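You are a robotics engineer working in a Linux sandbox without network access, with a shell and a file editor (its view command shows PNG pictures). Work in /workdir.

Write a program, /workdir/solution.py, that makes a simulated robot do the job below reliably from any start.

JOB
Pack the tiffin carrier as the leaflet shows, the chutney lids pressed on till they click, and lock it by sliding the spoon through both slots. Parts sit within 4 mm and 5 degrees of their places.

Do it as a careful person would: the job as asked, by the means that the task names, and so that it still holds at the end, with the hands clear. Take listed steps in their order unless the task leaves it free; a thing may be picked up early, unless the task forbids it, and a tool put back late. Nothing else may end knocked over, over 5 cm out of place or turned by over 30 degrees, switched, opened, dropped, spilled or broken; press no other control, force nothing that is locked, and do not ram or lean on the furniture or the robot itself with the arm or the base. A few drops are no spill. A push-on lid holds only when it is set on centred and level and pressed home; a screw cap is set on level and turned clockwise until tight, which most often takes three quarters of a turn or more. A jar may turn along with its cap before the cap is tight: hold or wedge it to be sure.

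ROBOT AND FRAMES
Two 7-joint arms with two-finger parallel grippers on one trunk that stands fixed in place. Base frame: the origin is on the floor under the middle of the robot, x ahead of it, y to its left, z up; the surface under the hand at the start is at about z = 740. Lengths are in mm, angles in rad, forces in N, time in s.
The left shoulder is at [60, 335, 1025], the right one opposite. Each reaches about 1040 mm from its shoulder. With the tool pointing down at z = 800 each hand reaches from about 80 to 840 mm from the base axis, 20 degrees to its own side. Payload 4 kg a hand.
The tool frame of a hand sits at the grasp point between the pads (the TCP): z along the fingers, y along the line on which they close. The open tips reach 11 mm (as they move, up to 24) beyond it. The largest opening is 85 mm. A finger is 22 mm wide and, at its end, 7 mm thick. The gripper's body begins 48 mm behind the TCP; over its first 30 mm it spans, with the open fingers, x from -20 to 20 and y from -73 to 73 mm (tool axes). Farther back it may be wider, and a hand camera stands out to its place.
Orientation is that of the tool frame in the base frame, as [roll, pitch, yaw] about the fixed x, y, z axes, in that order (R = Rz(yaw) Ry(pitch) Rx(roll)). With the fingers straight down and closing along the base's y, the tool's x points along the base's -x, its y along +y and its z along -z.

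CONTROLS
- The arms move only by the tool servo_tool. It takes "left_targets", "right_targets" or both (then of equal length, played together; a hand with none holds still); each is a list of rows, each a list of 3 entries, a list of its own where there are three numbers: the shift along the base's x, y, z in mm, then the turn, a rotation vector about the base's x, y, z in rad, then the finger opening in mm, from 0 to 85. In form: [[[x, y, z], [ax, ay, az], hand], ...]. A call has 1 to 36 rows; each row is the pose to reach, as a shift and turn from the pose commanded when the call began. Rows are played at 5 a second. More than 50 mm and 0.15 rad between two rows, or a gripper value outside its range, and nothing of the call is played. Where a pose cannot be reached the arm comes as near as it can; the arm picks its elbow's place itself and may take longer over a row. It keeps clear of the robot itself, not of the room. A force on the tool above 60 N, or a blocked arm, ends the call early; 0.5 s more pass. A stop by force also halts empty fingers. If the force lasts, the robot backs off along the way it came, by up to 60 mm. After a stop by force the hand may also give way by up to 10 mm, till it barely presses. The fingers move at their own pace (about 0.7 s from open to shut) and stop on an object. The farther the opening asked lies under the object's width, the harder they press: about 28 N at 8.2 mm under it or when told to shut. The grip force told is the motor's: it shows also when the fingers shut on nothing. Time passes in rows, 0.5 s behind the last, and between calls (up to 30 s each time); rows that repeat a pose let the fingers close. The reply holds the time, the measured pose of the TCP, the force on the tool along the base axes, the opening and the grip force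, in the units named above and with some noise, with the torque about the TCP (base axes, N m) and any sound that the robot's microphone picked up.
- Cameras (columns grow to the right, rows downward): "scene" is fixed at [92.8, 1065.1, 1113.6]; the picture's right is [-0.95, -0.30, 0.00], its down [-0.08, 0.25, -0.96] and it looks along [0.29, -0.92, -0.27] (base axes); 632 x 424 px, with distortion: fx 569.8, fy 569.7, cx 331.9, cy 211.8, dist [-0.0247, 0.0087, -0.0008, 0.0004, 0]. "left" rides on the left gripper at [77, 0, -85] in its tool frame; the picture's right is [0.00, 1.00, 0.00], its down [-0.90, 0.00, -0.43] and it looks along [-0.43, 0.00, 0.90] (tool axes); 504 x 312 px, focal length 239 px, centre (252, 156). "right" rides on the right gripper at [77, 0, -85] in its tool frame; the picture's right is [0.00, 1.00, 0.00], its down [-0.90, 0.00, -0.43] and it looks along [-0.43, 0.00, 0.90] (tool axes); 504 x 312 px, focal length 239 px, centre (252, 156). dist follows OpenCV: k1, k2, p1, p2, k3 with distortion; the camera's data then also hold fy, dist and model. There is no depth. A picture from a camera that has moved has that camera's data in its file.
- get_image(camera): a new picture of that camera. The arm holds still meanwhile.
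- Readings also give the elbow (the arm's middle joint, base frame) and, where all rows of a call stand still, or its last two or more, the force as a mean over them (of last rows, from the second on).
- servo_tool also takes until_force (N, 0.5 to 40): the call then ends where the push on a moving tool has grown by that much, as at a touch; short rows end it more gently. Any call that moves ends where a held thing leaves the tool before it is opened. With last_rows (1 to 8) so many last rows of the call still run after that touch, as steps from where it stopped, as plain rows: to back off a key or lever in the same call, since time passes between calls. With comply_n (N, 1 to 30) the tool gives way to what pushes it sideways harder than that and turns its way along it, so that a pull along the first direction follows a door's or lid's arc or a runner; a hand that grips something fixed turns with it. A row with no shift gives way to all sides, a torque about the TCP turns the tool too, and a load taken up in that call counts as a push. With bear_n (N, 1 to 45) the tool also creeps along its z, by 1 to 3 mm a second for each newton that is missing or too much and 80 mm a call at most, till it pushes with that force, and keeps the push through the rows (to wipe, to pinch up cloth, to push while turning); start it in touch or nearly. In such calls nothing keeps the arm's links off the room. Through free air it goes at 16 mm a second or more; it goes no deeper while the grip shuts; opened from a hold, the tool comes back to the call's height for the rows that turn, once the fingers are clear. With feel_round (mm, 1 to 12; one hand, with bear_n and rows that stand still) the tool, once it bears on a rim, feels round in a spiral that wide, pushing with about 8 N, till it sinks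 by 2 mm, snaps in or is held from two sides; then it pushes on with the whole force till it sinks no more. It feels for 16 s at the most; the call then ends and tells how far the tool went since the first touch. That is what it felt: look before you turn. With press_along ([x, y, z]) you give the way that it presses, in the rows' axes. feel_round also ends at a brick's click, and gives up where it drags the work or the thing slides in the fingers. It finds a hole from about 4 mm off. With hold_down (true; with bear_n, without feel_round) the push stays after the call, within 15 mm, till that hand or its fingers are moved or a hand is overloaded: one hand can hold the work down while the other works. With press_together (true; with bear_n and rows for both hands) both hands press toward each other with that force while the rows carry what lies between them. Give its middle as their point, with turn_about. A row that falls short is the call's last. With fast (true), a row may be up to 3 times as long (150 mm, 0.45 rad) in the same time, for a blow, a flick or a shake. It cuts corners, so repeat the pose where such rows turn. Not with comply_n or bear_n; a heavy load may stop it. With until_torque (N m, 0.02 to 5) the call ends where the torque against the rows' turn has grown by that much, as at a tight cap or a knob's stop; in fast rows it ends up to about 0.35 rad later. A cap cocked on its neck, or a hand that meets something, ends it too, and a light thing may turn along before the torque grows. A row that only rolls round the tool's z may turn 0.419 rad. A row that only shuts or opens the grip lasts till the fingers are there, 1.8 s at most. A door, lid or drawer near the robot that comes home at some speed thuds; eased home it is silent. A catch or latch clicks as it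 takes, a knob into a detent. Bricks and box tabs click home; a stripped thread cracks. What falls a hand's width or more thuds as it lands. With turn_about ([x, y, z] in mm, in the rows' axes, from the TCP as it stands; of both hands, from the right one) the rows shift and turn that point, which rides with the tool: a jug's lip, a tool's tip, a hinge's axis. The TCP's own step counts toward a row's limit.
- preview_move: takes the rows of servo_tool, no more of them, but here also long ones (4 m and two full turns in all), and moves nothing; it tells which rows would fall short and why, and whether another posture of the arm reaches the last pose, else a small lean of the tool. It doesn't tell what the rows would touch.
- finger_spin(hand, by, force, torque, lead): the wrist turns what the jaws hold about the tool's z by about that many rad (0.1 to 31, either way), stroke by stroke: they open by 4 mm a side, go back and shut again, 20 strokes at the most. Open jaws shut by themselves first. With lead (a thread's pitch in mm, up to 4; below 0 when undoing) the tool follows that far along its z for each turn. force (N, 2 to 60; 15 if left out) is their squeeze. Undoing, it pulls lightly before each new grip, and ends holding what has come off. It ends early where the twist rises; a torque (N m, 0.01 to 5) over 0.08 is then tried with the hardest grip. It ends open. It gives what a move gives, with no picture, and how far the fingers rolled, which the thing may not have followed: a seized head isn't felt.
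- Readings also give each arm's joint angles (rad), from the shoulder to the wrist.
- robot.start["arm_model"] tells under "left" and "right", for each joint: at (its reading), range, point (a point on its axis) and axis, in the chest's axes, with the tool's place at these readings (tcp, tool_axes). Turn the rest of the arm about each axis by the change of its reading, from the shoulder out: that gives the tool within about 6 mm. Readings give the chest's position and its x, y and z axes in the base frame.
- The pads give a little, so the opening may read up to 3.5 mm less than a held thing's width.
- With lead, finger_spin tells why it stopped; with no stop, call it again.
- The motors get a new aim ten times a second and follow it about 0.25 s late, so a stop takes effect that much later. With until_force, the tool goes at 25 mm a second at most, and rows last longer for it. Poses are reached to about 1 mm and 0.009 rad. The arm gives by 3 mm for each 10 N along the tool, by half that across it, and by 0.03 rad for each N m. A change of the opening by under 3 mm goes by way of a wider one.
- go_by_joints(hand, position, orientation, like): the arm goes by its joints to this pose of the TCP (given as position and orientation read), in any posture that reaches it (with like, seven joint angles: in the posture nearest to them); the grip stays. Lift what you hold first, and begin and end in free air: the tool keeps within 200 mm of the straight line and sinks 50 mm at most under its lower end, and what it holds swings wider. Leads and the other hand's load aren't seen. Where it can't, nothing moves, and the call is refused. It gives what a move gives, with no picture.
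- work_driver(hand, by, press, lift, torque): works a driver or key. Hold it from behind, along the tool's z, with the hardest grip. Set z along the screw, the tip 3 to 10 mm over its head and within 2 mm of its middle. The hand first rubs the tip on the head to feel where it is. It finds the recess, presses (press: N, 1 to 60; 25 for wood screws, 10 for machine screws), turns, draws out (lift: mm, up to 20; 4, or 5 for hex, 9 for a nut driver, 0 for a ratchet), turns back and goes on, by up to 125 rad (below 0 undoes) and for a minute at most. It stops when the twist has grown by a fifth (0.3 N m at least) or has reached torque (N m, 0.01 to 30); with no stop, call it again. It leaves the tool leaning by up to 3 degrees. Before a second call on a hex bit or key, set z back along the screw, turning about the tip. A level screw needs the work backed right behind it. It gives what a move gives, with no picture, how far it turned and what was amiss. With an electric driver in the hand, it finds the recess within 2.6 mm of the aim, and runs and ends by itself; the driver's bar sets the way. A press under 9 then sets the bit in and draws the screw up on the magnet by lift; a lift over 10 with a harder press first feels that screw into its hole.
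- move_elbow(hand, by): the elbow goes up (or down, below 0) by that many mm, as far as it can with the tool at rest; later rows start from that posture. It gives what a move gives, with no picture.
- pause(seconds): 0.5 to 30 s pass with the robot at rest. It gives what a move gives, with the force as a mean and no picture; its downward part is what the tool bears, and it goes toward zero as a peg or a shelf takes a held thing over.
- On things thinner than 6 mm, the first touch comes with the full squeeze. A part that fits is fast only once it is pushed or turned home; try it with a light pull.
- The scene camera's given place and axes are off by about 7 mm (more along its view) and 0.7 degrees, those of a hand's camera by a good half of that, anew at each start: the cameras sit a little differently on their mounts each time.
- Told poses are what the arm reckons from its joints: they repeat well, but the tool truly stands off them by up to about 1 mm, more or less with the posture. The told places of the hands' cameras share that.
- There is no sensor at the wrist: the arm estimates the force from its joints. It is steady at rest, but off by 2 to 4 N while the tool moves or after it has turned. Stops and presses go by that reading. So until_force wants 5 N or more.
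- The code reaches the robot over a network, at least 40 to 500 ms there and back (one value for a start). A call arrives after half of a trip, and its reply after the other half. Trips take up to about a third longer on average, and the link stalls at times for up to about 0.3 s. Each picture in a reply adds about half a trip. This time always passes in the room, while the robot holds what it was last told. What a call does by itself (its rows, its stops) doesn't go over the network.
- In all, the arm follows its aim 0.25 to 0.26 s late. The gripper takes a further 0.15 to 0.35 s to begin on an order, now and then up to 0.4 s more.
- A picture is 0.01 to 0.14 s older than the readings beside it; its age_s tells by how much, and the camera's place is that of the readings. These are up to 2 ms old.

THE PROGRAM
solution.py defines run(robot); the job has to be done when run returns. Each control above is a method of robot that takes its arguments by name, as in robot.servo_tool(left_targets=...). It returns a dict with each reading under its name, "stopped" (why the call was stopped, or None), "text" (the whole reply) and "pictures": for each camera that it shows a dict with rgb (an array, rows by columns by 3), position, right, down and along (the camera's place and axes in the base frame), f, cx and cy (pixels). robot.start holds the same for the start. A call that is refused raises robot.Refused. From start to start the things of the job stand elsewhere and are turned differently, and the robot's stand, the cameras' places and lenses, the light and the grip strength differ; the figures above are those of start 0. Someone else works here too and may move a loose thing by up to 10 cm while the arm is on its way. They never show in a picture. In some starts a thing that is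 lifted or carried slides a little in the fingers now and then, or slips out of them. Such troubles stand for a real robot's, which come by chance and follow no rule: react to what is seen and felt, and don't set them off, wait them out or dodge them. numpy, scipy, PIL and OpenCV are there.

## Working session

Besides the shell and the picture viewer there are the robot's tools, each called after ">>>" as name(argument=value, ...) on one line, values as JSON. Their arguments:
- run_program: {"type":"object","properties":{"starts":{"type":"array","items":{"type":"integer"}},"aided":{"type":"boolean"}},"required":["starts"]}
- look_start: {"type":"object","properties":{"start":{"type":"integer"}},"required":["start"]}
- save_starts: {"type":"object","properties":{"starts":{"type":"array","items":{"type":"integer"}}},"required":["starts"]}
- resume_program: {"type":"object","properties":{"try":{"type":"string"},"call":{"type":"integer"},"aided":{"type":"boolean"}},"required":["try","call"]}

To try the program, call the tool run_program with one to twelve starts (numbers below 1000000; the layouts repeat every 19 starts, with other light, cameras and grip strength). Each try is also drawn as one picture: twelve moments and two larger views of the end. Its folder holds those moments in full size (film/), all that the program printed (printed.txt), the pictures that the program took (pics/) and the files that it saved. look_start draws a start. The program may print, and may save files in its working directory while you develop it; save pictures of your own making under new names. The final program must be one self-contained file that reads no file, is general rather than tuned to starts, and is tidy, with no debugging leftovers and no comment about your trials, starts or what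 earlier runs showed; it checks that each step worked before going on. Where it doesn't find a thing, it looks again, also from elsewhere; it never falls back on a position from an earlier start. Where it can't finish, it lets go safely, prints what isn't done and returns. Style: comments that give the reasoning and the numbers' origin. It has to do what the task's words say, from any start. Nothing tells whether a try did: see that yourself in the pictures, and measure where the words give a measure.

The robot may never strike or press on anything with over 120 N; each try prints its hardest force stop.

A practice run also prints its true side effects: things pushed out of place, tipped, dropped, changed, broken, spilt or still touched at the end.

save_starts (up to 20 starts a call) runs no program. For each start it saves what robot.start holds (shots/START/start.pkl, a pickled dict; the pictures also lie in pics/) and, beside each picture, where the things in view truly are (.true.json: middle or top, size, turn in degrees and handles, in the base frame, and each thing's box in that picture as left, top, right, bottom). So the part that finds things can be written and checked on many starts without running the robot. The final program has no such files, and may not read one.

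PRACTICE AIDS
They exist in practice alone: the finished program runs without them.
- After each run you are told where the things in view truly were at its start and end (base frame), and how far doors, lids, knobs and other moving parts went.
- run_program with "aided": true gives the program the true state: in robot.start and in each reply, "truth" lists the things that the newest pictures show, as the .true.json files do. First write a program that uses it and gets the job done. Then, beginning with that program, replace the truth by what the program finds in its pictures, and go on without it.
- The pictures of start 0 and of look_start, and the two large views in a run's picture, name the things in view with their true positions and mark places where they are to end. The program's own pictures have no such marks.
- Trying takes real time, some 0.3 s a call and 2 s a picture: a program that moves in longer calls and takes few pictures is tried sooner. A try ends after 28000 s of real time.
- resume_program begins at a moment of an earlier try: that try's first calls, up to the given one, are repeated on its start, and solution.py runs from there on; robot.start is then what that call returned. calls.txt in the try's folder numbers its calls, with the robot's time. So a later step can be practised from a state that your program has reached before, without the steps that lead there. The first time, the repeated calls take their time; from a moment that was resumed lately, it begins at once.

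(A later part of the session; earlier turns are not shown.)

```bash
cd /workdir && cat src/a_head.py src/h_parts.py
```

```text
"""Pack the tiffin carrier as its leaflet shows and lock it with the spoon.

Lengths are in mm, angles in rad, forces in N.
"""
import copy
import functools
import itertools
from collections import Counter, namedtuple

import cv2
import numpy as np
from scipy.ndimage import gaussian_filter, gaussian_filter1d, maximum_filter1d
from scipy.optimize import least_squares
from scipy.spatial import ConvexHull
from scipy.spatial.transform import Rotation, Slerp

X, Y, Z = np.eye(3)
DEG = np.pi / 180
TABLE = 740.0


class Trouble(Exception):
    """A step did not go as planned; the caller looks again and retries."""


class Slipped(Trouble):
    """The held part has left the fingers."""


# ---------------------------------------------------------------- poses

def turn(vector):
    return Rotation.from_rotvec(vector).as_matrix()


def turn_vector(matrix):
    return Rotation.from_matrix(matrix).as_rotvec()


def unit(v):
    return v / (np.linalg.norm(v, axis=-1, keepdims=True) + 1e-12)


def heading(v):
    return np.arctan2(v[1], v[0])


def level(angle):
    """The level unit vector with this heading."""
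    return np.array([np.cos(angle), np.sin(angle), 0.0])


def shifts_round(way):
    return [way * X, -way * X, way * Y, -way * Y]


def wrap(angle, period=2 * np.pi):
    return (angle + period / 2) % period - period / 2


def apart(a, b):
    """Distance as seen from above."""
    return np.linalg.norm((np.asarray(a) - b)[..., :2], axis=-1)


class Pose:
    """A rigid transform. `a @ b` composes poses, `a @ points` maps points."""

    def __init__(self, p=(0, 0, 0), R=np.eye(3)):
        self.p, self.R = np.array(p, float), np.array(R, float)

    @staticmethod
    def flat(p, yaw=0.0, dip=0.0):
        return Pose(p, turn(Z * yaw) @ turn(Y * dip))

    def __matmul__(self, other):
        if isinstance(other, Pose):
            return Pose(self @ other.p, self.R @ other.R)
        return np.asarray(other, float) @ self.R.T + self.p

    def __add__(self, shift):
        return Pose(self.p + shift, self.R)

    def at_height(self, z):
        return Pose([*self.p[:2], z], self.R)

    def nudged(self, step, pivot=0 * Z):
        """Shifted by step[:3] and turned by step[3:] about a pivot, all in its own axes."""
        R = turn(step[3:])
        return self @ Pose(step[:3] + pivot - R @ pivot, R)

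    @property
    def inv(self):
        return Pose(-self.p @ self.R, self.R.T)

    @property
    def yaw(self):
        return heading(self.R[:, 0])

    @property
    def dip(self):
        return -np.arcsin(self.R[2, 0])

    @property
    def tilt(self):
        return np.arccos(min(1.0, abs(self.R[2, 2])))


# ---------------------------------------------------------------- the parts and how to hold them

ROUND = np.inf
FINGER_FLOOR = DIVIDER_TOP + 1  # how deep the fingers may go in a tin with dividers
Grip = namedtuple("Grip", "cost hand width")  # `hand` is the tool's pose in the part's axes


def corner_drop(pitch, aside):
    """How far a leaning pad's lowest corner lies below a point on its lower edge."""
    return abs(np.sin(pitch)) * (11 - np.sign(pitch) * aside)


def lean_cost(pitch, roll):
    return (pitch / (18 * DEG)) ** 2 + (roll / (7 * DEG)) ** 2


def pinch(point, width, bite, yaw, pitch=0.0, roll=0.0, cost=0.0, aside=None):
    """A grip on a point with the pads' lowest corner `bite` below it. The point lies `aside`
    of the pads' middle; if they lean, then toward that corner."""
    if aside is None:
        aside = np.clip(15 * pitch, -6, 6)
    depth = (bite - corner_drop(pitch, aside)) / np.cos(pitch)
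    hand = hand_pose(point, yaw, pitch, roll) @ Pose([-aside, 0, depth - tip_reach(width)])
    return Grip(cost + lean_cost(pitch, roll), hand, width)


def angles(limit, step):
    return np.arange(-limit, limit + 1, step) * DEG


def tin_grips():
    """By the wall, a quarter turn from the lugs, so that the hand clears the uprights."""
    wall = (TIN_RADIUS + TIN_BORE) / 2
    return [pinch((0, y, TIN_HEIGHT - 12), TIN_RADIUS - TIN_BORE, 16, yaw, pitch, cost=10 * abs(pitch), aside=0)
            for y in (-wall, wall) for yaw in (0, np.pi) for pitch in angles(20, 10)]


def lump_pinch(skin, edge, yaw, pitch, roll, aside, cost):
    """A grip on a pakoda with the pads' lower edges, which pass its middle `edge` above its foot."""
    hand = hand_pose(edge * Z, yaw, pitch, roll)
    x, y, z = (hand.inv @ skin).T
    y = y[(abs(x + aside) < 11) & (z < 0)]
    return pinch(hand @ ((y.min() + y.max()) / 2 * Y), round(np.ptp(y)), corner_drop(pitch, aside),
                 yaw, pitch, roll, cost, aside)


def pakoda_grips():
    """As high as will hold, since the dividers stop the fingers and it drops the rest of the way;
    above 11 mm the dome is squeezed out. Inside the tin's wall the fingers only fit across its
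    short side, or nearly; the other grips are for setting it aside."""
    skews = [(skew, 7.5, (-4, 0, 4)) for skew in angles(15, 5)]
    skews += [(skew * DEG, 15, [0]) for skew in (-75, -60, -45, -30, 30, 45, 60, 75, 90)]
    skin = pakoda_surface(8)
    return [lump_pinch(skin, edge, side + skew, pitch, 0, aside,
                       min(3, (skew / (8 * DEG)) ** 2) + (aside / 5) ** 2 + 12 * (edge > 8))
            for side in (0, np.pi) for edge in (10.5, 7.5, 5.5) for skew, step, asides in skews
            for pitch in angles(45, step) for aside in asides if aside * pitch >= 0]


def egg_grips(bite):
    """End to end, or nearly: beside an egg the tin has no room for a finger."""
    return [pinch((0, 0, 0), 2 * np.hypot(20.5 * np.sin(skew), 27 * np.cos(skew)), bite, side + skew, pitch, roll,
                  (skew / (20 * DEG)) ** 2)
            for side in (-np.pi / 2, np.pi / 2) for skew in angles(80, 10) for pitch in angles(24, 8)
            for roll in angles(10, 5) if abs(skew) < 45 * DEG or not roll]


def spoon_grips():
    """Close to the bowl, so that the tip gets through both slots before the fingers meet the
    upright. There a rest leaves room only for a corner of the pads. The shallow grip is for
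    a spoon that lies flat."""
    ways = [(67.5, 8, 30, 0), (67.5, 7, 25, 5), (67.5, 6, 20, 10), (67.5, 4.8, 15, 20), (54, 3, 0, 40)]
    return [pinch(x * X, 2 * BAR_HALF_WIDTH, bite, yaw, side * lean * DEG,
                  aside=side * 11 * np.sign(lean), cost=cost + 4 * yaw)
            for x, bite, lean, cost in ways for yaw, side in ((0, -1), (np.pi, 1))]


def round_grips(radius, z, bite, most_pitch):
    return [pinch(z * Z, 2 * radius, bite, 0, pitch, cost=8 * abs(pitch)) for pitch in angles(most_pitch, 8)]


class Part:
    """One loose thing: its looks, its shape, the ways to hold it and where it was last seen.

    `turns` is the number of yaws in which it looks the same.
    `squeeze` is the force to hold it with; `nudges` are the ways to shift it within a tin.
    """

    def __init__(self, name, surface, turns, grips=(), model=None, tint=None, squeeze=30.0, nudges=()):
        self.name, self.surface, self.turns, self.squeeze = name, surface, turns, squeeze
        self.model, self.tint = model or silhouette(surface), TINTS.get(tint)
        self.grips, self.nudges = (sorted(ways, key=lambda grip: grip.cost) for ways in (grips, nudges or grips))
        self.spins = [Pose.flat((0, 0, 0), yaw) for yaw in (angles(180, 15)[1:] if turns == ROUND else [0])]
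        self.radius = apart(surface, 0).max()
        self.bottom, self.top = surface[:, 2].min(), surface[:, 2].max()
        self.least_score = 0.4 if tint else 0.15
        self.finger_floor = 0.0  # of a tin: how deep the fingers may go in it
        self.failed_grips = []
        self.pose = None

    def shown_in(self, views, pose):
        """Those of the views that would show most of it at this pose, prepared for its tint."""
        views = [view for view in views if view.sees(pose @ self.surface[::7]).mean() > 0.3]
        return [view.tinted(self.tint) for view in views] if self.tint else views

    def sight(self, views, guess, span, sweep, rise=0.2):
        """Search within `span` and `sweep` of a guess, then refine. Returns pose and score."""
        views = self.shown_in(views, guess)
        if not views:
            return guess, 0.0
        step = 2.0
        sweep = min(sweep, np.pi / self.turns)
        yaws = np.linspace(-sweep, sweep, 1 + 2 * int(np.ceil(sweep * self.radius / (1.6 * step))))
        pose = search_edges(views, self.model, guess, span, step, yaws)[0]
        return self.refine(views, pose, [4, 4, rise, 0.001, 0.001, 0.001 if self.turns == ROUND else 0.1])

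    def refine(self, views, guess, slack, pivot=0 * Z):
        pose = fit_edges(views, self.model, guess, slack, pivot=pivot)
        return pose, search_edges(views, self.model, pose, 0, 1.0, blur=1.0)[1]

    def sight_leaning(self, view, pose, score):
        """A steel part that was dropped may lean on something. Improve on a level sighting, if so."""
        leaning = pose
        for _ in range(2):
            leaning, better = self.refine([view], leaning, [3, 3, 8, 0.15, 0.15, 0.03])
        if better > score + 0.03 and leaning.tilt > 3 * DEG and leaning.p[2] > pose.p[2] + 1:
            return leaning, better
        return pose, score

    def colouring(self, view, pose):
        """How much of its tint shows where it would be at this pose, from 0 to 1."""
        inside = view.covered(pose @ self.surface) & view.clear > 0
        return view.tinted(self.tint).rgb[inside, 0].sum() / 120 / max(1, inside.sum())

    def sight_held(self, view, guess):
        """Like `sight`, between the fingers, where it may have slid down. They shade a coloured
        part, so its plain edges count too."""
        views = [view, view.tinted(self.tint)] if self.tint else [view]
        if self.model is spoon_model:  # too thin for its size to tell its height
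            return self.refine(views, guess, [0.05, 0.5, 0.05, 1e-4, 1e-4, 0.02])
        slid = max((search_edges(views, self.model, guess + -way * Z, 0, 1) for way in range(28)), key=score_of)[0]
        if not self.tint:  # the pads hold it in place, but it may swing about them
            return self.refine(views, slid, [0.2, 0.05, 3, 0.01, 0.05, 0.05], slid.inv @ view.tool.p)
        # A small part's size tells its distance poorly, so height and place are not both left free.
        return max(self.refine(views, slid, [0.05, 0.05, 3, 0.001, 0.001, 0.001]),
                   self.refine(views, guess, [3, 3, 0.05, 0.001, 0.001, 0.001]), key=score_of)


def make_frame():
    heights = np.arange(6, UPRIGHT_TOP + 1, 4.0)
    halves = np.interp(heights, [197, UPRIGHT_TOP], [UPRIGHT_HALF, 4])
    uprights = [(x, half * share, z) for z, half in zip(heights, halves)
                for share in (0, 0.5, 1) for x in (UPRIGHT_IN, UPRIGHT_OUT)]
    surface = np.concatenate([np.unique(mirrored([uprights], X, Y), axis=0), lathe((FRAME_RADIUS, 8))])
    return Part("frame", surface, 2, model=frame_model)


def make_tin(colour):
    wall = lathe(*[(TIN_BORE, z) for z in (26, 36, 46, TIN_HEIGHT)],
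                 *[(TIN_RADIUS, z) for z in (0, 14, 28, 42, TIN_HEIGHT)])
    tin = Part(colour + " tin", np.concatenate([wall, lug_edges(LUG_TOP)[::2, 0]]), 2, tin_grips(), tin_model(colour))
    tin.finger_floor = FINGER_FLOOR if DIVIDERS[colour] else 0.0
    return tin


def make_cover():
    surface = np.concatenate([lathe((TIN_RADIUS, 0), (TIN_RADIUS, COVER_TOP), (KNOB_RADIUS, KNOB_TOP)),
                              lug_edges(COVER_TOP)[::2, 0]])
    grips = [pinch(15 * Z, 2 * KNOB_RADIUS, 6, yaw, pitch) for yaw in angles(180, 30)[1:] for pitch in angles(16, 8)]
    return Part("tiffin lid", surface, 2, grips, cover_model)


def make_pakoda():
    """Food gets half the squeeze that steel does, so as not to crush it."""
    return Part("pakoda", pakoda_surface(2), 1, pakoda_grips(), silhouette(PAKODA_LUMPS), "pakoda", 13)


def pakoda_bounce(held):
    """How a pakoda shifts as it lands. Pinched by its two widest lumps it hangs askew and rolls
    off to the side; fingers that lean toward its front miss those lumps."""
    return np.interp(held.R[2, 0], [0.1, 0.3], [1, 0.2]) * np.array([1.4, 3.6, 0])


def make_toppled(pakoda, axes, swing):
    """A stand-in for a toppled pakoda, in level axes at its middle whose x points to its top.
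    Its grips are for tipping that x up by `swing`."""
    surface = axes.inv @ pakoda.pose @ pakoda.surface
    grips = [pinch(0 * Z, round(np.ptp(surface @ level(np.pi / 2 + skew))), bite, yaw + skew, pitch, aside=0,
                   cost=lean_cost(pitch + side * swing, skew * np.sin(swing)) + 12 - bite)
             for yaw, side in ((0, 1), (np.pi, -1)) for skew in angles(90, 15) for pitch in angles(55, 10)
             for bite in (4.5, 8, 10, 12) if bite > corner_drop(pitch, 0) + 2 * np.cos(pitch)]
    lump = Part("pakoda", surface, 1, grips, tint="pakoda", squeeze=pakoda.squeeze)
    lump.pose = axes
    return lump


def make_egg():
    return Part("egg", egg_surface(), 1, egg_grips(6), tint="egg", squeeze=14, nudges=egg_grips(2))


def make_pot(colour):
    surface = lathe((20.5, 0), (22.1, 2.5), (22.2, 12), (22.3, 22), (POT_RADIUS, POT_HEIGHT))
    return Part(colour + " pot", surface, ROUND, round_grips(POT_RADIUS, 23, 8, 24), tint=colour, squeeze=18)


def make_cap(colour):
    surface = lathe((CAP_RADIUS, 0), (CAP_RADIUS, 5), (CAP_RADIUS, CAP_HEIGHT))
    return Part(colour + " pot lid", surface, ROUND, round_grips(CAP_RADIUS, 6, 4.5, 16), tint=colour)


def make_spoon():
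    surface = np.concatenate([spoon_model(100 * Z)[:, 0], lathe((8, -BOWL_DEPTH)) + BOWL_X * X])
    return Part("spoon", surface, 1, spoon_grips(), spoon_model)
```

```bash
cd /workdir && cat src/i_bench.py dev/hooks.py
```

```text
# ---------------------------------------------------------------- what stands where

WHITE_TRAY, RED_TRAY = (138, 148), (154, 174)  # half sizes
TO_THE_RIGHT = -np.pi / 2
CELL = 5.0  # of the height map


class Bench:
    """The things on the table, as last seen."""

    def __init__(self):
        self.frame, self.cover, self.spoon = make_frame(), make_cover(), make_spoon()
        self.tins = {colour: make_tin(colour) for colour in DIVIDERS}
        self.pakodas = [copy.copy(pakoda) for pakoda in [make_pakoda()] * 6]
        self.eggs = [copy.copy(egg) for egg in [make_egg()] * 2]
        self.pots = {colour: make_pot(colour) for colour in ("green", "red")}
        self.caps = {colour: make_cap(colour) for colour in self.pots}
        self.loose = [*self.tins.values(), self.cover, self.spoon, *self.pakodas, *self.eggs,
                      *self.pots.values(), *self.caps.values()]
        self.packed = [self.frame]
        self.top = self.frame  # the uppermost steel part in the frame
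        self.trays = {}
        self.fixed = np.zeros((0, 3))

    def obstacles(self, without):
        """Points on all things but one. The spoon's grips are made to fit beside its rests."""
        points = [part.pose @ part.surface for part in self.loose + self.packed if part.pose and part is not without]
        if self.trays and without is not self.spoon:
            points.append(self.trays[WHITE_TRAY] @ spoon_rests()[:, 0])
        return np.concatenate([self.fixed] + points)

    def floor(self, p):
        on_tray = any((abs(pose.inv @ p)[:2] < size).all() for size, pose in self.trays.items())
        return TRAY if on_tray else TABLE

    def on_brink(self, p):
        """How far a point lies into the last 30 mm before the table's near or right edge.
        These run at least 188 and 305 mm from the white tray's middle."""
        return max(0, *(30 - (self.trays[WHITE_TRAY].inv @ p)[:2] - (188, 305)))

    def resting(self, part, pose):
        return Pose.flat([*pose.p[:2], self.floor(pose.p) - part.bottom], pose.yaw)

    def over_dividers(self, hand, opening):
        """A hand pose, raised so far that the fingers clear the dividers of the uppermost tin."""
        return hand + max(0, self.top.pose.p[2] + self.top.finger_floor - lowest(hand, opening)) * Z

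    def heights(self, without, berth=0, more=None):
        """A function that tells how high all things but one stand within 20 mm of given points.
        The frame counts as a pillar of radius `berth`."""
        def cells(points):
            return tuple(np.clip((points[:, :2] + [200, 900]) / CELL, 0, [259, 379]).astype(int).T)

        points = self.obstacles(without) if more is None else np.concatenate([self.obstacles(without), more])
        if berth and self.frame.pose:
            pillar = lathe(*[(radius, UPRIGHT_TOP) for radius in range(10, berth, 20)])
            points = np.concatenate([points, self.frame.pose @ pillar])
        grid = np.full((260, 380), TRAY + TIN_HEIGHT)  # as high as a tin, should one have been moved
        np.maximum.at(grid, cells(points), points[:, 2])
        grid = cv2.dilate(grid, np.ones((9, 9)))
        return lambda points: grid[cells(points)]

    def note_trays(self, views):
        for size in (WHITE_TRAY, RED_TRAY):
            rim = tray_rim(*size)
            edges = np.concatenate([rim, egg_cradles()]) if size == WHITE_TRAY else rim
            surface = np.concatenate([edges, tray_rim(*np.add(size, 2)), tray_rim(*np.add(size, -2))])[:, 0]
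            tray = Part("tray", surface, 1, model=lambda eye: edges[::5])
            guesses = [Pose.flat(p + TABLE * Z, yaw) for yaw in angles(4, 4)
                       for p in find_anywhere(views, Pose.flat(TABLE * Z, yaw) @ rim, 1)]
            self.trays[size] = max((tray.sight(views, guess, 6, 2 * DEG) for guess in guesses), key=score_of)[0]
            self.fixed = np.concatenate([self.fixed, self.trays[size] @ tray.surface])

    def note_leaflet(self, views, sheet):
        """The sheet is 460 wide, and stands where the views agree on what its plane shows."""
        pitch = 4
        flats = [flatten(view, sheet, pitch) for view in views]
        agreement = sum((a * b * m * n)[:60].sum(0) for (a, m), (b, n) in itertools.combinations(flats, 2))
        agreement = np.minimum(agreement / np.percentile(agreement, 70), 1)
        first = np.convolve(agreement, np.ones(460 // pitch), "valid").argmax()
        cells = np.dstack(np.meshgrid(np.arange(first - 6, first + 460 // pitch + 6, 2), np.arange(0, 78, 2)))
        self.fixed = np.concatenate([self.fixed, sheet_points(sheet, cells, pitch).reshape(-1, 3)])

    def note_all(self, views):
        self.note_steel(views)
        self.note_coloured(views)
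        if self.spoon in self.loose:
            self.note_spoon(views)

    def note_steel(self, views):
        """Find the frame with what is packed in it, and the tins and lid that are still loose."""
        def sightings(part, z):
            radius, height = rims.get(part, (RIM_RADIUS, RIM_Z))
            places = find_anywhere(views, ring(radius, z + height), 6)
            return [part.sight(views, Pose(p + z * Z), 4, np.pi) for p in places]

        def with_marks(part, model, found):
            """The rims look alike, so what sets a part apart counts once more."""
            return [(pose, score and score + search_edges(part.shown_in(views, pose), model, pose, 2, 1)[1])
                    for pose, score in found]

        rims = {self.frame: (FRAME_RADIUS, FRAME_FLOOR), self.cover: (TIN_RADIUS, COVER_TOP)}
        rise = self.top.pose.p[2] - TABLE if self.top.pose else 0
        stacks = sightings(self.top, TABLE + rise)
        if self.top.pose:
            stacks.append(self.top.sight(views, self.top.pose, 4, 0.05))
        pose, score = max(with_marks(self.top, lambda eye: self.bare_uprights(eye) - rise * Z, stacks), key=score_of)
        if score < 2 * self.top.least_score:
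            raise Trouble("the frame is not to be seen")
        self.shift_stack(pose)
        marks = {tin: fittings_model(colour) for colour, tin in self.tins.items()}
        marks[self.cover] = lambda eye: ring(KNOB_RADIUS, KNOB_TOP)
        found = {part: [(pose, score * (apart(pose.p, self.frame.pose.p) > 120))
                        for pose, score in with_marks(part, model, sightings(part, TRAY))]
                 for part, model in marks.items() if part in self.loose}
        choices = [choice for choice in itertools.product(*found.values())
                   if all(apart(a.p, b.p) > 100 for (a, _), (b, _) in itertools.combinations(choice, 2))]
        for part, (pose, _) in zip(found, max(choices, key=lambda choice: sum(map(score_of, choice)), default=())):
            part.pose = facing(self.resting(part, pose), TO_THE_RIGHT)

    def bare_uprights(self, eye):
        covered = 12 if self.top is self.frame else self.top.pose.p[2] - TABLE + self.top.top
        return upright_edges(eye, min(covered, 172))

    def note_spoon(self, views):
        """The spoon lies on its rests, unless it shows clearly better somewhere else."""
        def from_bowl(eye):
            return spoon_model(eye + BOWL_X * X) - BOWL_X * X

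        spoon = self.spoon
        on_rests = self.trays[WHITE_TRAY] @ Pose.flat((113, 0, REST_TOP + BAR_HALF_HEIGHT), TO_THE_RIGHT)
        pose, score = spoon.sight(views, on_rests, 4, 2 * DEG)
        found = [(pose, score + 0.1)]
        for yaw in angles(180, 20)[1:]:
            bowl = Pose.flat((TRAY + BOWL_DEPTH) * Z, yaw)
            for p in find_anywhere(views, bowl @ bowl_rim(), 3):
                shown = spoon.shown_in(views, bowl @ Pose(-BOWL_X * X) + p)
                if shown:
                    guess = search_edges(shown, from_bowl, bowl + p, 2, 2, angles(14, 1))[0] @ Pose(-BOWL_X * X)
                    found.append(spoon.sight(views, self.resting(spoon, guess), 2, 0.0))
        spoon.pose = max(found, key=score_of)[0]

    def sightings(self, part, views, z):
        """Everything in the views that could be this coloured part standing at about this height."""
        found = []
        middle = z + (part.top - part.bottom) / 2
        for p in find_patches(views, part.tint, middle, 0.45 * part.radius, 1.3 * part.radius):
            pose, score = part.sight(views, Pose([*p[:2], z - part.bottom]), 8, np.pi, rise=2)
            inside = pose @ ring(0.55 * part.radius, 0.75 * part.top)[:, 0]
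            seen = np.concatenate([sample(view.chroma, view.project(inside))[view.sees(inside)] for view in views])
            if score > 0.4 and len(seen):
                seen = seen[np.argsort(np.linalg.norm(seen, axis=1))[len(seen) // 2:]].mean(0)
                if min([*TINTS.values(), (0.08, 0.04)], key=lambda tint: apart(seen, tint)) == part.tint:
                    found.append((pose, score))
        return found

    def note_coloured(self, views):
        """Give each loose coloured part the best sighting that no other part explains better."""
        parts = [part for part in self.loose if part.tint]
        found = [(score, name, pose) for name, part in {part.name: part for part in parts}.items()
                 for pose, score in self.sightings(part, views, TABLE + 2)
                 if apart(pose.p, self.frame.pose.p) > TIN_RADIUS + 10]
        for part in parts:
            part.pose = None
        for score, name, pose in sorted(found, key=lambda entry: -entry[0]):
            waiting = [part for part in parts if part.name == name and not part.pose]
            if waiting and all(apart(part.pose.p, pose.p) > 22 for part in parts if part.pose):
                waiting[0].pose = self.resting(waiting[0], pose)

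    def note_packed(self, part):
        self.loose.remove(part)
        self.packed.append(part)

    def note_lost(self, part):
        self.packed.remove(part)
        self.loose.append(part)
        part.pose = None

    def shift_stack(self, pose):
        """The uppermost steel part was seen at this pose; all that is packed went with it."""
        pose = Pose.flat([*pose.p[:2], self.top.pose.p[2] if self.top.pose else TABLE], pose.yaw)
        if self.top.pose:
            pose = facing(pose, self.top.pose.yaw)
            shift = pose @ self.top.pose.inv
            for part in self.packed:
                part.pose = shift @ part.pose
        else:  # the frame's x, the leaflet's right, is where the spoon goes in
            pose = facing(pose, heading(RIGHT_SHOULDER - pose.p))
        self.top.pose = pose

    def note_stack(self, view, span=8):
        """Bring the frame and its contents up to date from a close view. Returns how much higher
        they show than they are, as the arm's reckoning of its own height is a little off."""
        pose, score = self.top.sight([view], self.top.pose, span, span / 100, rise=1)
        edges = pose @ self.top.model(pose.inv @ view.camera.p)[:, 0]
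        if score < 0.23 * max(view.sees(edges).mean(), 0.3):  # the hand and its load hide a part of them
            raise Trouble("the frame is not where it was")
        self.shift_stack(pose)
        if self.top is not self.frame:
            slack = [0.5, 0.5, 0.01, 1e-4, 1e-4, 0.007]
            self.frame.pose = fit_edges([view], self.bare_uprights, self.frame.pose, slack)
        return pose.p[2] - self.top.pose.p[2]


def facing(pose, yaw):
    """Of a pose and its twin half a turn away, the one that is nearer to this yaw."""
    return pose @ Pose.flat((0, 0, 0), np.pi * (abs(wrap(pose.yaw - yaw)) > np.pi / 2))




# ---- development hooks (not part of the final program)
import pickle as _pk, sys as _sys, time as _time, traceback as _tb
np.set_printoptions(precision=1, suppress=True, linewidth=200)
_S=dict(n=0,truth=[],t=0,calls=0,t0=_time.time());_logf=open('log.txt','w')
def _log(*a):
    _logf.write(f"{_S['t']:.0f}s c{_S['calls']} "+' '.join(str(x) for x in a)+'\n');_logf.flush()
_print=print
def print(*a): _log('PRINT',*a);_print(*a)
def _who(k=2,n=2): return '_'.join(_sys._getframe(j).f_code.co_name for j in range(k+n-1,k-1,-1)).replace('<','').replace('>','')
class _Robot:
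    def __init__(s,r): s.r=r;s.start=r.start;s.Refused=r.Refused
    def __getattr__(s,n):
        def f(**k):
            rep=getattr(s.r,n)(**k);_S['calls']+=1;_S['t']=rep.get('time_s',_S['t']);_S['rep']=rep
            if n=='move_elbow': _log('ELBOW',np.array(rep[k['hand']+'_joint angles']))
            if n=='get_image': _S['truth']=rep.get('truth') or []
            if rep.get('stopped'): _log('STOP',rep['stopped'][:200])
            for key in rep:
                if 'sound' in key or 'hear' in key or 'micro' in key: _log('SOUND',key,rep[key])
            if 'bear_n' in k or _S['calls']==1: _log('TEXT',list(rep.keys()) if _S['calls']==1 else '',' | '.join(l for l in rep['text'].split('\n') if not any(w in l for w in ('joint ang','elbow','chest','orientation')))[:900])
            return rep
        return f
_look0=Arm.look
def _look(self):
    v=_look0(self);rep=_S['rep']
    name=f"v{_S['n']:03d}_{self.side[0]}_{_who()}";_S['n']+=1
    _pk.dump(dict(rep['pictures'][self.side],w=self.opening,mp=self.mount.p,mR=self.mount.R,side=self.side,truth=rep.get('truth'),q=self.joints,t=_S['t'],state=_state()),open(name+'.pkl','wb'))
    v.name=name;_log('look',name,self.pose.p,_ypr(self.pose),'w',self.opening,'q3',self.joints[2].round(1))
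    return v
Arm.look=_look
def _ypr(h): return (Rotation.from_matrix(h.R@FINGERS_DOWN.T).as_euler('ZYX')*[1,-1,1]/DEG).round().astype(int)
_NM={'frame':'frame','red tin':'red-b','yellow tin':'yellow-b','green tin':'green-b','tiffin lid':'tiffin lid','spoon':'spoon','pakoda':'pakoda','egg':'egg','red pot':'tomato','green pot':'mint','green pot lid':'green pot lid','red pot lid':'red pot lid'}
def _vs_truth(part,pose):
    T=[t for t in _S['truth'] if _NM.get(part.name,'?') in t['name']]
    if not T: return ''
    t=min(T,key=lambda t:apart(pose.p,t['centre']));c=pose@(Z*t['size'][2]/2*(part.name not in('spoon','egg')))
    return f"err {c-t['centre']} yaw {wrap(pose.yaw/DEG-t['yaw'],360/min(part.turns,1000)):.1f} ttilt {t['tilt']} dip {pose.dip/DEG:.1f}"
_sight0=Part.sight
def _sight(self,views,guess,*a,**k):
    pose,score=_sight0(self,views,guess,*a,**k)
    if len(views)<=2 and (_who(2,1) not in('take_stock','sighting') or score<.45):
        d=guess.inv@pose
        _log('  sight',self.name,f'{score:.2f}',pose.p,f'yaw {pose.yaw/DEG:.1f} tilt {pose.tilt/DEG:.1f} moved',pose.p-guess.p,turn_vector(d.R)/DEG,_vs_truth(self,pose))
    return pose,score
Part.sight=_sight
_held0=Part.sight_held
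def _held(self,view,guess):
    pose,score=_held0(self,view,guess)
    _log('  held',self.name,f'{score:.2f} moved',pose.p-guess.p,_vs_truth(self,pose))
    return pose,score
Part.sight_held=_held
def _rel(berths,*_):
    B=_S['P'].bench;T=_S['truth'];top=[t for t in T if _NM[B.top.name] in t['name']]
    if not top: return
    F=facing(Pose.flat(top[0]['centre'],top[0]['yaw']*DEG),B.top.pose.yaw);out=[]
    for b in berths:
        Q=[t for t in T if _NM[b.parts[0].name] in t['name'] and apart((F@b.place).p,t['centre'])<20]
        if Q:
            m,q=min((((F@q).inv@Pose.flat(Q[0]['centre'],Q[0]['yaw']*DEG),q) for q in [b.place]),key=lambda m:abs(m[0].yaw))
            e=(B.top.pose@q).inv@b.part.pose if b.part else Pose()
            out.append(f"({m.p[0]:.1f},{m.p[1]:.1f} {m.yaw/DEG:.0f}d t{Q[0]['tilt']}|{e.p[0]:.1f},{e.p[1]:.1f} {e.yaw/DEG:.0f})")
    _log('REL',B.top.name,top[0]['centre'],top[0]['yaw'],top[0]['tilt'],*out)
def _wrapm(cls,name,after):
    f0=getattr(cls,name)
    def f(self,*a,**k):
        r=f0(self,*a,**k);after(self,r,*a);return r
    setattr(cls,name,f)
_wrapm(Arm,'feel_to',lambda s,r,*a:_log('  feel_to left',round(r,1),s.pose.p-a[0].p,'z',s.pose.p[2].round(1),'F',s.reply[s.side+'_wrist_force']))
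_wrapm(Arm,'set_grip',lambda s,r,*a:a[0]<85 and (s.squeeze>1 or _who(3,1)!='close_on') and _log('  grip',round(float(a[0]),1),'->',s.opening,s.reply[s.side+'_gripper_force'],'F',s.reply[s.side+'_wrist_force']))
_wrapm(Bench,'note_stack',lambda s,r,*a:_log('  frame',_vs_truth(s.frame,s.frame.pose)))
_wrapm(Packer,'take_stock',lambda s,r,*a:_who(3,1)!='measure' and _rel(*a))
_wrapm(Packer,'measure',lambda s,r,bs:(_log('MEASURED',*[np.median(b.misses,0)*[1,1,1/DEG] for b in bs]),_rel(bs)))
_wrapm(Part,'colouring',lambda s,r,*a:r<.7 and _log('  colouring',s.name,round(r,2)))
_nudge0=Hands.nudge
Hands.nudge=lambda s,*a:(_log('NUDGED',a[0].name,a[1].goal.p-a[0].pose.p,round(wrap(a[1].goal.yaw-a[0].pose.yaw)/DEG,1),_ypr(a[1].take),round(a[1].cost,1)),_nudge0(s,*a))
_wrapm(Hands,'inspect',lambda s,r,*a:_log('INSPECTED',a[0].name,_vs_truth(a[0],a[0].pose)))
_wrapm(Hands,'stand_up',lambda s,r,*a:_log('STOOD'))
_wrapm(Hands,'drag',lambda s,r,*a:_log('DRAGGED',a[1].p-a[0].p,_ypr(a[0])))
_right0=plan_righting
def plan_righting(*a):
    t=_time.time();l,p=_right0(*a);_log('RIGHT tilt',round(np.arccos(a[2].pose.R[2,2])/DEG),p.arm and p.arm.side,round(p.cost,1),p.take and (_ypr(l.pose@p.take),_ypr(p.goal@p.take),p.goal.p,round(p.goal.dip/DEG)),round(_time.time()-t));return l,p
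def _watched(s,r,*a):
    p=s.arm.pose@s.arm.held;T={t['name']:(t['centre'],t['yaw'],t['tilt']) for t in _S['truth'] if 'spoon' in t['name'] or 'frame' in t['name']}
    _log('WATCH moved',round(r,1),'aim',s.aim.p,'tip',(s.frame.inv@p)@(SPOON_TIP*X),'dip',round(p.dip/DEG,2),'held',s.arm.held.inv.p,round(s.arm.held.inv.dip/DEG,2),*T.values())
_wrapm(Threader,'watch',_watched)
_plan0=plan_move
def plan_move(*a):
    t=_time.time();p,d=_plan0(*a);_log('PLAN',a[1].name,p.arm and p.arm.side,'direct' if d else 'RELAY',round(p.cost,1),p.take and _ypr(p.take),'goal',p.goal and p.goal.p,p.take and p.take.p,'room',round(room_to_take(a[0],a[1],p),1),f'{_time.time()-t:.1f}s real {_time.time()-_S["t0"]:.0f}');return p,d
def _parts(B): return [B.frame,*B.tins.values(),B.cover,B.spoon,*B.pakodas,*B.eggs,*B.pots.values(),*B.caps.values()]
def _state():
    P=_S['P'];B=P.bench;A=_parts(B);pr=lambda p:(p.p,p.R) if p else None
    return dict(strength=[a.strength for a in P.hands.arms],poses=[pr(p.pose) for p in A],packed=[A.index(p) for p in B.packed],top=A.index(B.top),trays={k:pr(v) for k,v in B.trays.items()},fixed=B.fixed.astype(np.float32),
        arms=[(pr(a.mount),a.bias.copy(),a.grip,A.index(a.load) if a.load else None,pr(a.held)) for a in P.hands.arms],arm=P.hands.arms.index(P.hands.arm),calls=_S['calls'])
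def _restore(P,d):
    B=P.bench;A=_parts(B);po=lambda q:Pose(*q) if q else None
    for p,q in zip(A,d['poses']): p.pose=po(q)
    for a,q in zip(P.hands.arms,d['strength']): a.strength=q
    B.packed=[A[k] for k in d['packed']];B.loose=[p for p in A if p not in B.packed];B.top=A[d['top']];B.trays={k:po(v) for k,v in d['trays'].items()};B.fixed=d['fixed'].astype(float)
    for a,(m,b,g,l,h) in zip(P.hands.arms,d['arms']): a.mount,a.bias,a.grip,a.load,a.held=po(m),b,g,(None if l is None else A[l]),po(h)
    P.hands.arm=P.hands.arms[d['arm']]
_init0=Packer.__init__
def _init(self,robot): _S['P']=self;_init0(self,robot)
Packer.__init__=_init
_run0=run
def run(robot):
    try: _main(_Robot(robot))
    except Exception: _log(_tb.format_exc());_print(_tb.format_exc()[-300:])
    _print('sim',_S['t'],'real',round(_time.time()-_S['t0']),'pics',_S['n'])
_main=_run0
```

```bash
cd /workdir && cat src/d_arm.py && sed -n 1,97p src/g_colour.py && sed -n 1,40p src/f_steel.py
```

```text
# ---------------------------------------------------------------- arms

FAST = 220.0  # mm/s through free air
GRIP_STEP = 3.1  # a smaller change of the opening would go by way of a wider one
FINGERS_DOWN = np.diag([-1.0, 1.0, -1.0])
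UPPER_ARM, FOREARM, WRIST_TO_TCP = 421.0, 314.0, 309.5  # from the arm model
RIGHT_SHOULDER = np.array([60.0, -335.0, 1025.0])
MAST = np.array([-66.0, 0.0, 0.0])  # the pole between the arms, 60 thick


def hand_pose(p, yaw, pitch=0.0, roll=0.0):
    """Fingers down, the camera looking along `yaw`. Pitch swings the tips that way,
    roll swings them along the line on which they close."""
    return Pose(p, turn(Z * yaw) @ turn(-Y * pitch) @ turn(X * roll) @ FINGERS_DOWN)


def aimed(eye, point):
    """The hand poses that put the camera at `eye`, looking at a point."""
    along = unit(point - eye)
    swing = Pose(R=turn(unit(np.cross(-Z, along)) * np.arccos(-along[2])))
    hands = [swing @ hand_pose((0, 0, 0), yaw, -CAMERA_TILT) for yaw in angles(180, 15)[1:]]
    return [hand + (eye - hand @ MOUNT.p) for hand in hands]


def lean_and_yaw(pose):
    """Split a tool orientation into a yaw and a lean (a level turn vector) after it."""
    fingers = pose.R[:, 2]
    lean = unit(np.cross(-Z, fingers)) * np.arccos(np.clip(-fingers[2], -1, 1))
    return lean, heading(-(turn(-lean) @ pose.R)[:, 0])


def pace(path, speed, turn_speed=0.65):
    """A path as rows 0.2 s apart, easing in and out. A row may span 50 mm and 0.15 rad."""
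    places, turns = np.array([pose.p for pose in path]), Rotation.from_matrix([pose.R for pose in path])
    steps = np.maximum(np.linalg.norm(np.diff(places, axis=0), axis=1) / speed,
                       (turns[1:] * turns[:-1].inv()).magnitude() / turn_speed)
    times = np.r_[0, (steps + 1e-6).cumsum()]
    shares = []
    while sum(shares) < times[-1] * 5:  # each call of 36 rows begins and ends at rest
        count = int(np.clip(np.ceil(times[-1] * 5 - sum(shares)) + 2, 3, 36))
        shares += [min(1, (min(row, count - 1 - row) + 0.5) / 2) for row in range(count)]
    at = np.minimum(np.cumsum(shares) / sum(shares), 1) * times[-1]
    return [Pose([np.interp(t, times, column) for column in places.T], R)
            for t, R in zip(at, Slerp(times, turns)(at).as_matrix())]


class Arm:
    def __init__(self, robot, side):
        self.robot, self.side = robot, side
        self.sign = 1 if side == "left" else -1
        self.shoulder = RIGHT_SHOULDER * [1, -self.sign, 1]
        self.mount = MOUNT
        self.home = hand_pose([380, 520 * self.sign, 1130], np.pi + 0.5 * self.sign)
        self.grip = 85.0
        self.strength = None
        self.bias = np.zeros(6)
        self.load = self.held = None  # the part in the fingers, and its pose in tool axes
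        self.sounds = ""
        self.take_in(robot.start)

    def take_in(self, reply):
        self.reply = reply
        self.sounds += str(reply.get("heard") or "")
        self.read()

    def read(self):
        reply = self.reply
        orientation = Rotation.from_euler("xyz", reply[self.side + "_orientation"]).as_matrix()
        self.pose = Pose(reply[self.side + "_position"] + self.bias[:3], turn(self.bias[3:]) @ orientation)
        self.opening = reply[self.side + "_grip_width"]
        self.squeeze = reply[self.side + "_gripper_force"]
        self.joints = np.array(reply[self.side + "_joint angles"])

    def is_at(self, pose):
        miss = pose.inv @ self.pose
        return np.linalg.norm(miss.p) < 5 and np.linalg.norm(turn_vector(miss.R)) < 0.04

    def is_holding(self):
        return self.squeeze > 2 and self.opening > 2

    def unload(self):
        """Note that the load is left where the hand has it now, and return it."""
        part = self.load
        part.pose = self.pose @ self.held
        self.load = self.held = None
        return part

    def wrist(self, pose):
        return pose.p - WRIST_TO_TCP * pose.R[:, 2] - self.shoulder

    def posture(self, pose):
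        """Joint angles for a pose, with the elbow straight above the shoulder-wrist line."""
        wrist = self.wrist(pose)
        span, bearing = np.linalg.norm(wrist), heading(wrist)
        elbow = np.arccos(np.clip((span ** 2 - UPPER_ARM ** 2 - FOREARM ** 2) / (2 * UPPER_ARM * FOREARM), -1, 1))
        shoulder = np.arccos(wrist[2] / span) - heading(UPPER_ARM * X + FOREARM * level(elbow))
        forearm = turn(Z * bearing) @ turn(Y * (shoulder + elbow))
        local = forearm.T @ pose.R
        twist, bend = heading(local[:, 2]), np.arccos(np.clip(local[2, 2], -1, 1))
        if abs(twist) > np.pi / 2:
            twist, bend = wrap(twist + np.pi), -bend
        roll = heading((turn(-Y * bend) @ turn(-Z * twist) @ local)[:, 0])
        return np.array([-self.sign * bearing, shoulder, 0, elbow, self.sign * twist, bend,
                         self.sign * wrap(roll + np.pi)])

    def reaches(self, pose, margin=1.0):
        """Whether the joints stay well inside their ranges (2.53, 2.04 and 3.05 rad),
        and the wrist clear of the mast and the other shoulder."""
        q, wrist = self.posture(pose), self.wrist(pose) + self.shoulder
        return (0.3 * margin < q[3] < 2.53 - 0.07 * margin and abs(q[5]) < 2.04 - 0.12 * margin
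                and abs(q[6] + q[4] * np.cos(q[5])) < 3.05 - 0.3 * margin
                and apart(wrist, MAST) > 105 and np.linalg.norm(wrist - self.shoulder * [1, -1, 1]) > 220)

    def cramp(self, pose):
        """How much higher the hand must be to keep the wrist 265 mm from the shoulder, which is
        as close as the elbow lets it come."""
        wrist = self.wrist(pose)
        return max(0, np.sqrt(265 ** 2 - apart(wrist, 0) ** 2) - wrist[2]) if apart(wrist, 0) < 265 else 0

    def passes(self, start, goal):
        """Whether it reaches all along a way, without the wrist bending back and turning over."""
        poses = [pose + self.cramp(pose) * Z for pose in self.between(start, goal)[::2]]
        return all(self.reaches(pose, 0.5) and self.posture(pose)[5] > 0.1 for pose in poses)

    def winding(self, pose):
        """The yaw, counted so that it never passes the wrist's dead angle, where the camera
        looks away from the shoulder."""
        bearing = heading(self.wrist(pose))
        return bearing + (lean_and_yaw(pose)[1] - bearing) % (2 * np.pi)

    def between(self, start, goal, level_load=False):
        """Closely spaced poses on a straight way. With a level load the lean turns with the hand."""
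        first, last = lean_and_yaw(start)[0], lean_and_yaw(goal)[0]
        yaw, swing = self.winding(start), self.winding(goal) - self.winding(start)
        count = 2 + int(max(np.linalg.norm(goal.p - start.p) / 15, (np.linalg.norm(last - first) + abs(swing)) / 0.1))
        poses = []
        for s in np.linspace(0, 1, count):
            lean = (turn(Z * level_load * swing * s) @ first * (1 - s)
                    + turn(Z * level_load * swing * (s - 1)) @ last * s)
            poses.append(Pose(start.p + s * (goal.p - start.p), turn(lean)) @ hand_pose((0, 0, 0), yaw + s * swing))
        return poses

    def servo(self, poses, **options):
        """Play poses as rows. Returns why the call was stopped, or None."""
        rows = [[(pose.p - self.pose.p).tolist(), turn_vector(pose.R @ self.pose.R.T).tolist(), float(self.grip)]
                for pose in poses]
        self.take_in(self.robot.servo_tool(**{self.side + "_targets": rows}, **options))
        if self.load and (not self.is_holding() or "left the tool" in (self.reply["stopped"] or "")):
            raise Slipped(f"the {self.unload().name} slipped out of the fingers")
        return self.reply["stopped"]

    def follow(self, path, speed):
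        """Go through free air; anything that keeps the hand from its goal is Trouble."""
        poses = pace(path, speed)
        for first in range(0, len(poses), 36):
            leg = poses[first:first + 36]
            stopped = self.servo(leg)
            # Rows count from the commanded pose, which after a touch is not the measured one.
            if not stopped and not self.is_at(leg[-1]):
                self.settle()
                stopped = self.servo(pace([self.pose, leg[-1]], 60)[:36])
            if stopped or not self.is_at(leg[-1]):
                raise Trouble(f"the {self.side} hand did not get there: {stopped or 'it fell short'}")

    def move(self, goal, speed=100.0):
        self.follow(self.between(self.pose, goal), speed)

    def feel_to(self, goal, force=7.0, near=2.0):
        """Go gently till the hand gets there or meets something. Returns the way that is left.

        The force is off by up to 4 N on the move, so a stop counts only when it comes twice
        at one place, or `near` the goal.
        """
        stop = np.inf
        while True:
            poses = pace([self.pose, goal], 24.0)
            stopped = self.servo(poses[:36], until_force=force)
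            left = np.linalg.norm(goal.p - self.pose.p)
            if left < near or left > stop - 1.5 or not stopped and len(poses) <= 36:
                return left
            stop = left

    def touch_down(self, force, way):
        """Sink step by step till something bears this force; at rest the reading is steady enough
        for that. Returns whether it came within this way."""
        def push_after(step):
            self.servo([self.pose + -step * Z] * 5)
            return self.reply[self.side + "_mean force"][2]

        free = push_after(0.3)
        return any(push_after(0.7) > free + force for _ in range(round(way / 0.7)))

        self.grip = np.clip(opening, 0, 85)
        self.servo([self.pose])

    def test_strength(self):
        self.set_grip(0)
        self.settle()
        self.strength = self.squeeze
        self.set_grip(85)

    def close_on(self, width, force):
        """Close on a thing with about this force; the full strength comes 8.2 mm under its width.
        It goes in one step, as a step that ends just at the thing's width can bring the full strength."""
        self.set_grip(width - max(8.2 * force / self.strength, 3))
        if self.squeeze < force / 3:
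            self.set_grip(self.grip - GRIP_STEP)

    def unwind(self, pose):
        """Go by the joints to the plain elbow-up posture that `posture` assumes."""
        self.take_in(self.robot.go_by_joints(
            hand=self.side, position=pose.p.tolist(), like=self.posture(pose).tolist(),
            orientation=Rotation.from_matrix(pose.R).as_euler("xyz").tolist()))

    def raise_elbow(self):
        """Over many moves the elbow wanders to the side, where `reaches` no longer holds."""
        if abs(self.joints[2]) > 0.5:
            self.take_in(self.robot.move_elbow(hand=self.side, by=200))

    def is_wound_up(self):
        """Whether a wrist joint is near its end, or the elbow has come round over the shoulder."""
        return abs(self.joints[2]) > 1.5 or abs(self.joints[4:]).max() > 2.9

    def settle(self):
        self.take_in(self.robot.pause(seconds=0.5))

    def look(self):
        """A picture at rest: the hand still drifts by about 1 mm as a move ends.

        The camera's told place is steadier than the TCP reading and differs from it by
        about 1 mm, so the readings are brought to agree with it.
        """
        self.settle()
        view = View(self.robot.get_image(camera=self.side)["pictures"][self.side], self.opening, self.mount)
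        self.bias += 0.3 * np.r_[view.tool.p - self.pose.p, turn_vector(view.tool.R @ self.pose.R.T)]
        self.read()
        return view


# ---------------------------------------------------------------- the coloured parts

TINTS = {"pakoda": (0.42, 0.5), "egg": (0.31, 0.17), "red": (0.75, -0.05), "green": (-0.54, 0.32)}
POT_RADIUS, POT_HEIGHT, CAP_RADIUS, CAP_HEIGHT, CAP_SEAT = 22.4, 32.0, 26.0, 10.0, 24.5
EGG_DIPS = (2 * DEG, 20 * DEG)  # the slopes at which an egg comes to rest
# All pakodas have the same lumps; this hull was fitted to their outlines from all sides.
PAKODA_LUMPS = np.array([
    (11.2, 2.6, 0), (12.5, -2.6, 0.2), (0, 9.1, 0.3), (-12.5, -6.1, 0.4), (-1.4, -11.2, 0.4), (7.4, 7.3, 0.4),
    (11.2, -7.1, 0.6), (-5, 8.4, 0.7), (-13.4, -0.5, 0.7), (-10.2, -10.5, 1.5), (14.4, -1.8, 3.1), (13, 4.6, 3.4),
    (-11.9, 6.5, 3.7), (-4.9, -13.2, 4), (-5.7, 11.5, 4.7), (6.9, -14, 5), (-16.1, 1.9, 5.9), (-13.1, -8.3, 6.1),
    (9.7, -13.5, 6.7), (12.9, -10.3, 7.1), (6.9, -14.7, 7.6), (5.5, 13.9, 7.7), (9, 12.6, 8.9), (-11.6, 9.8, 9.2),
    (-4.1, 13.8, 9.4), (-16, -0.1, 10), (-8.6, -12.1, 10), (15.9, 3, 10.4), (6.5, 14.2, 10.8), (16, -5, 11.7),
    (11, -12.3, 11.9), (-13.8, 6.9, 12.3), (-1.3, -13.7, 12.3), (-13, -6, 13.2), (-14.5, -1.9, 14.1),
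    (9.6, 10.3, 14.2), (-5.3, 12.5, 14.6), (15.3, 2.4, 14.9), (-10.1, 8.8, 16), (1.8, 12.6, 16.1),
    (-12.8, 3.4, 16.3), (-2.8, -9.5, 19), (3.7, -10, 19.5), (8.1, -6.4, 19.6), (6.2, 4.3, 20.5), (-4.3, 4.8, 21.7),
    (-5.7, -2.4, 22.2), (-3.6, -0.3, 23.6)])
PAKODA_MIDDLE = 12 * Z


def lathe(*profile):
    """Points on a round thing, given (radius, z) pairs."""
    return np.concatenate([ring(radius, z)[:, 0] for radius, z in profile])


def pakoda_surface(steps):
    """Points on the hull's faces, so many steps to an edge."""
    shares = np.array([(a, b, steps - a - b) for a in range(steps + 1) for b in range(steps + 1 - a)]) / steps
    return np.unique((shares @ PAKODA_LUMPS[ConvexHull(PAKODA_LUMPS).simplices]).reshape(-1, 3).round(3), axis=0)


def pakoda_outline(view, middle):
    """The planes through the camera that touch a pakoda, one every 5 degrees: their normals
    and their distances from its supposed middle."""
    ray, radii = middle - view.camera.p, np.arange(6, 25, 0.2)
    outward = np.array([level(angle)[:2] for angle in angles(180, 5)[1:]]) @ np.linalg.svd(ray[None])[2][1:]
    pixels = view.project(middle + outward[:, None] * radii[:, None])
    tint = sample(view.tinted(TINTS["pakoda"]).rgb[..., 0], pixels, cv2.INTER_CUBIC)
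    shade = np.sqrt(sample(view.rgb, pixels, cv2.INTER_CUBIC).clip(0) + 8)
    # Its edge is where the tint fades and the contrast peaks, in step with the neighbouring rays.
    fading = np.maximum(-gaussian_filter1d(tint, 4, axis=1, order=1), 0)
    edge = fading * np.linalg.norm(gaussian_filter1d(shade, 1.5, axis=1, order=1), axis=2)
    edge /= edge.max(1, keepdims=True) + 1e-9
    edge = np.prod([gaussian_filter(edge, blur, mode=("wrap", "nearest")) for blur in ((0.7, 1), (3, 8))], axis=0)
    reach = (outward * radii[edge.argmax(1), None] @ outward.T).max(0)
    normals = unit(outward - ray * reach[:, None] / (ray @ ray))
    return normals, -normals @ ray


def best_fits(outlines, turns, count=1):
    """Those of the turns that best bring the hull onto the outlines, and the least mean gap."""
    gaps = np.fft.rfft([[reach - (normals @ R @ PAKODA_LUMPS.T).max(1) for normals, reach in outlines] for R in turns])
    gaps[..., :2] = 0  # these harmonics stand for its distance and its place
    misfits = abs(np.fft.irfft(gaps)).mean((1, 2))
    return turns[np.argsort(misfits)[:count]], misfits.min()


def toppling(views, middle, margin):
    """How a pakoda is turned if it has toppled; None unless that fits better than upright by this factor."""
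    outlines = [pakoda_outline(view, middle) for view in views]
    upright_misfit = best_fits(outlines, turn(angles(180, 1)[:, None] * Z))[1]
    if upright_misfit < 0.22:  # no more than the outline's own scatter
        return None
    random = np.random.default_rng(0)
    turns = Rotation.from_quat(random.normal(size=(12000, 4))).as_matrix()
    for count, spread in ((30, 0.07), (10, 0.03)):
        nearly = best_fits(outlines, turns, count)[0]
        turns = (turn(random.normal(0, spread, (100, 3))) @ nearly[:, None]).reshape(-1, 3, 3)
    (best,), misfit = best_fits(outlines, turns)
    return best if misfit < upright_misfit / margin and is_toppled(Pose(R=best)) else None


def is_toppled(pose):
    return pose.R[2, 2] < np.cos(30 * DEG)


def egg_surface():
    """Its origin is its middle, x runs to its pointed end."""
    along, around = np.meshgrid(np.linspace(0, np.pi, 25), np.linspace(0, 2 * np.pi, 24, endpoint=False))
    radius = 21 * np.sin(along) * (1 - 0.08 * np.cos(along))
    return np.dstack([27.4 * np.cos(along), radius * np.cos(around), radius * np.sin(around)]).reshape(-1, 3)


def find_patches(views, tint, z, smallest, largest):
    """Middles of the patches of a tint, seen on a level plane, whose radius lies in this range."""
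    places = np.dstack(np.meshgrid(np.arange(120, 860, 2), np.arange(-620, 760, 2), z)).astype(float)
    amount = sum(sample(view.tinted(tint).rgb[..., 0] * view.clear, view.project(places)) for view in views)
    count = sum(view.sees(places).astype(int) for view in views)
    mask = (amount > 50 * np.maximum(count, 1)).astype(np.uint8)
    outlines, family = cv2.findContours(mask, cv2.RETR_CCOMP, cv2.CHAIN_APPROX_SIMPLE)
    for k, outline in enumerate(outlines):  # a highlight makes a hole
        if family[0, k, 3] >= 0 and cv2.contourArea(outline) < 500:
            cv2.drawContours(mask, outlines, k, 1, -1)
    radius = 2 * cv2.GaussianBlur(cv2.distanceTransform(mask, cv2.DIST_L2, 5), (0, 0), 1)
    peaks = (radius == cv2.dilate(radius, np.ones((19, 19)))) & (radius > smallest) & (radius < largest)
    return places[peaks]


# ---------------------------------------------------------------- the steel parts

# Sizes measured on the parts. Each has its origin under its middle and x through its lugs.
TIN_RADIUS, TIN_HEIGHT, TIN_FLOOR, DIVIDER_TOP, LUG_TOP = 68.0, 56.0, 6.0, 20.5, 49.0
RIM_RADIUS, RIM_Z = 67.0, 55.0  # a tin's rim as it is seen
TIN_BORE = 64.0  # as the fingers feel it
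FRAME_RADIUS, FRAME_FLOOR, STACK_PITCH = 72.5, 6.0, 52.0
KNOB_RADIUS, KNOB_TOP, COVER_TOP = 17.5, 22.0, 6.0
UPRIGHT_IN, UPRIGHT_OUT, UPRIGHT_HALF, UPRIGHT_TOP = 70.0, 73.0, 13.0, 210.0
SLOT_Z, SLOT_HALF_WIDTH, SLOT_HALF_HEIGHT = 189.5, 8.0, 3.75
SPOON_TIP, BAR_HALF_WIDTH, BAR_HALF_HEIGHT = -112.5, 5.5, 1.5
BOWL_X, BOWL_LENGTH, BOWL_WIDTH, BOWL_DEPTH = 89.5, 46.0, 32.0, 6.5
TRAY, REST_TOP = TABLE + 4.0, 18.0

DIVIDERS = {  # end points, from above
    "red": [(level(k * 60 * DEG) * 3, level(k * 60 * DEG) * 65) for k in range(6)],
    "yellow": [(-65 * Y, 65 * Y)] + [(-57 * X + y * Y, 57 * X + y * Y) for y in (-32.5, 32.5)],
    "green": [],
}


def lug_edges(z):
    return mirrored([line((69, 15, z), (80, 15, z), 1.5), line((68, 20, z), (80, 20, z), 1.5),
                     line((80, 15, z), (80, 20, z), 1.5)], X, Y)


def fittings_model(colour):
    """The dividers or rings inside a tin, by which the three tins differ."""
    inside = [line(a, b, 5) + DIVIDER_TOP * Z + side * np.cross(Z, unit(b - a))
              for a, b in DIVIDERS[colour] for side in (-0.8, 0.8)]
    inside = np.concatenate(inside or [ring(radius, 13.5, 4) + x * X for x in (-32, 32) for radius in (24.5, 27.5)])

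    def model(eye):
        points = inside[:, 0]
        at_rim = points + (eye - points) * ((TIN_HEIGHT - points[:, 2:]) / (eye[2] - points[:, 2:]))
        return inside[apart(at_rim, 0) < TIN_RADIUS - 4]
    return model


def tin_model(colour):
```

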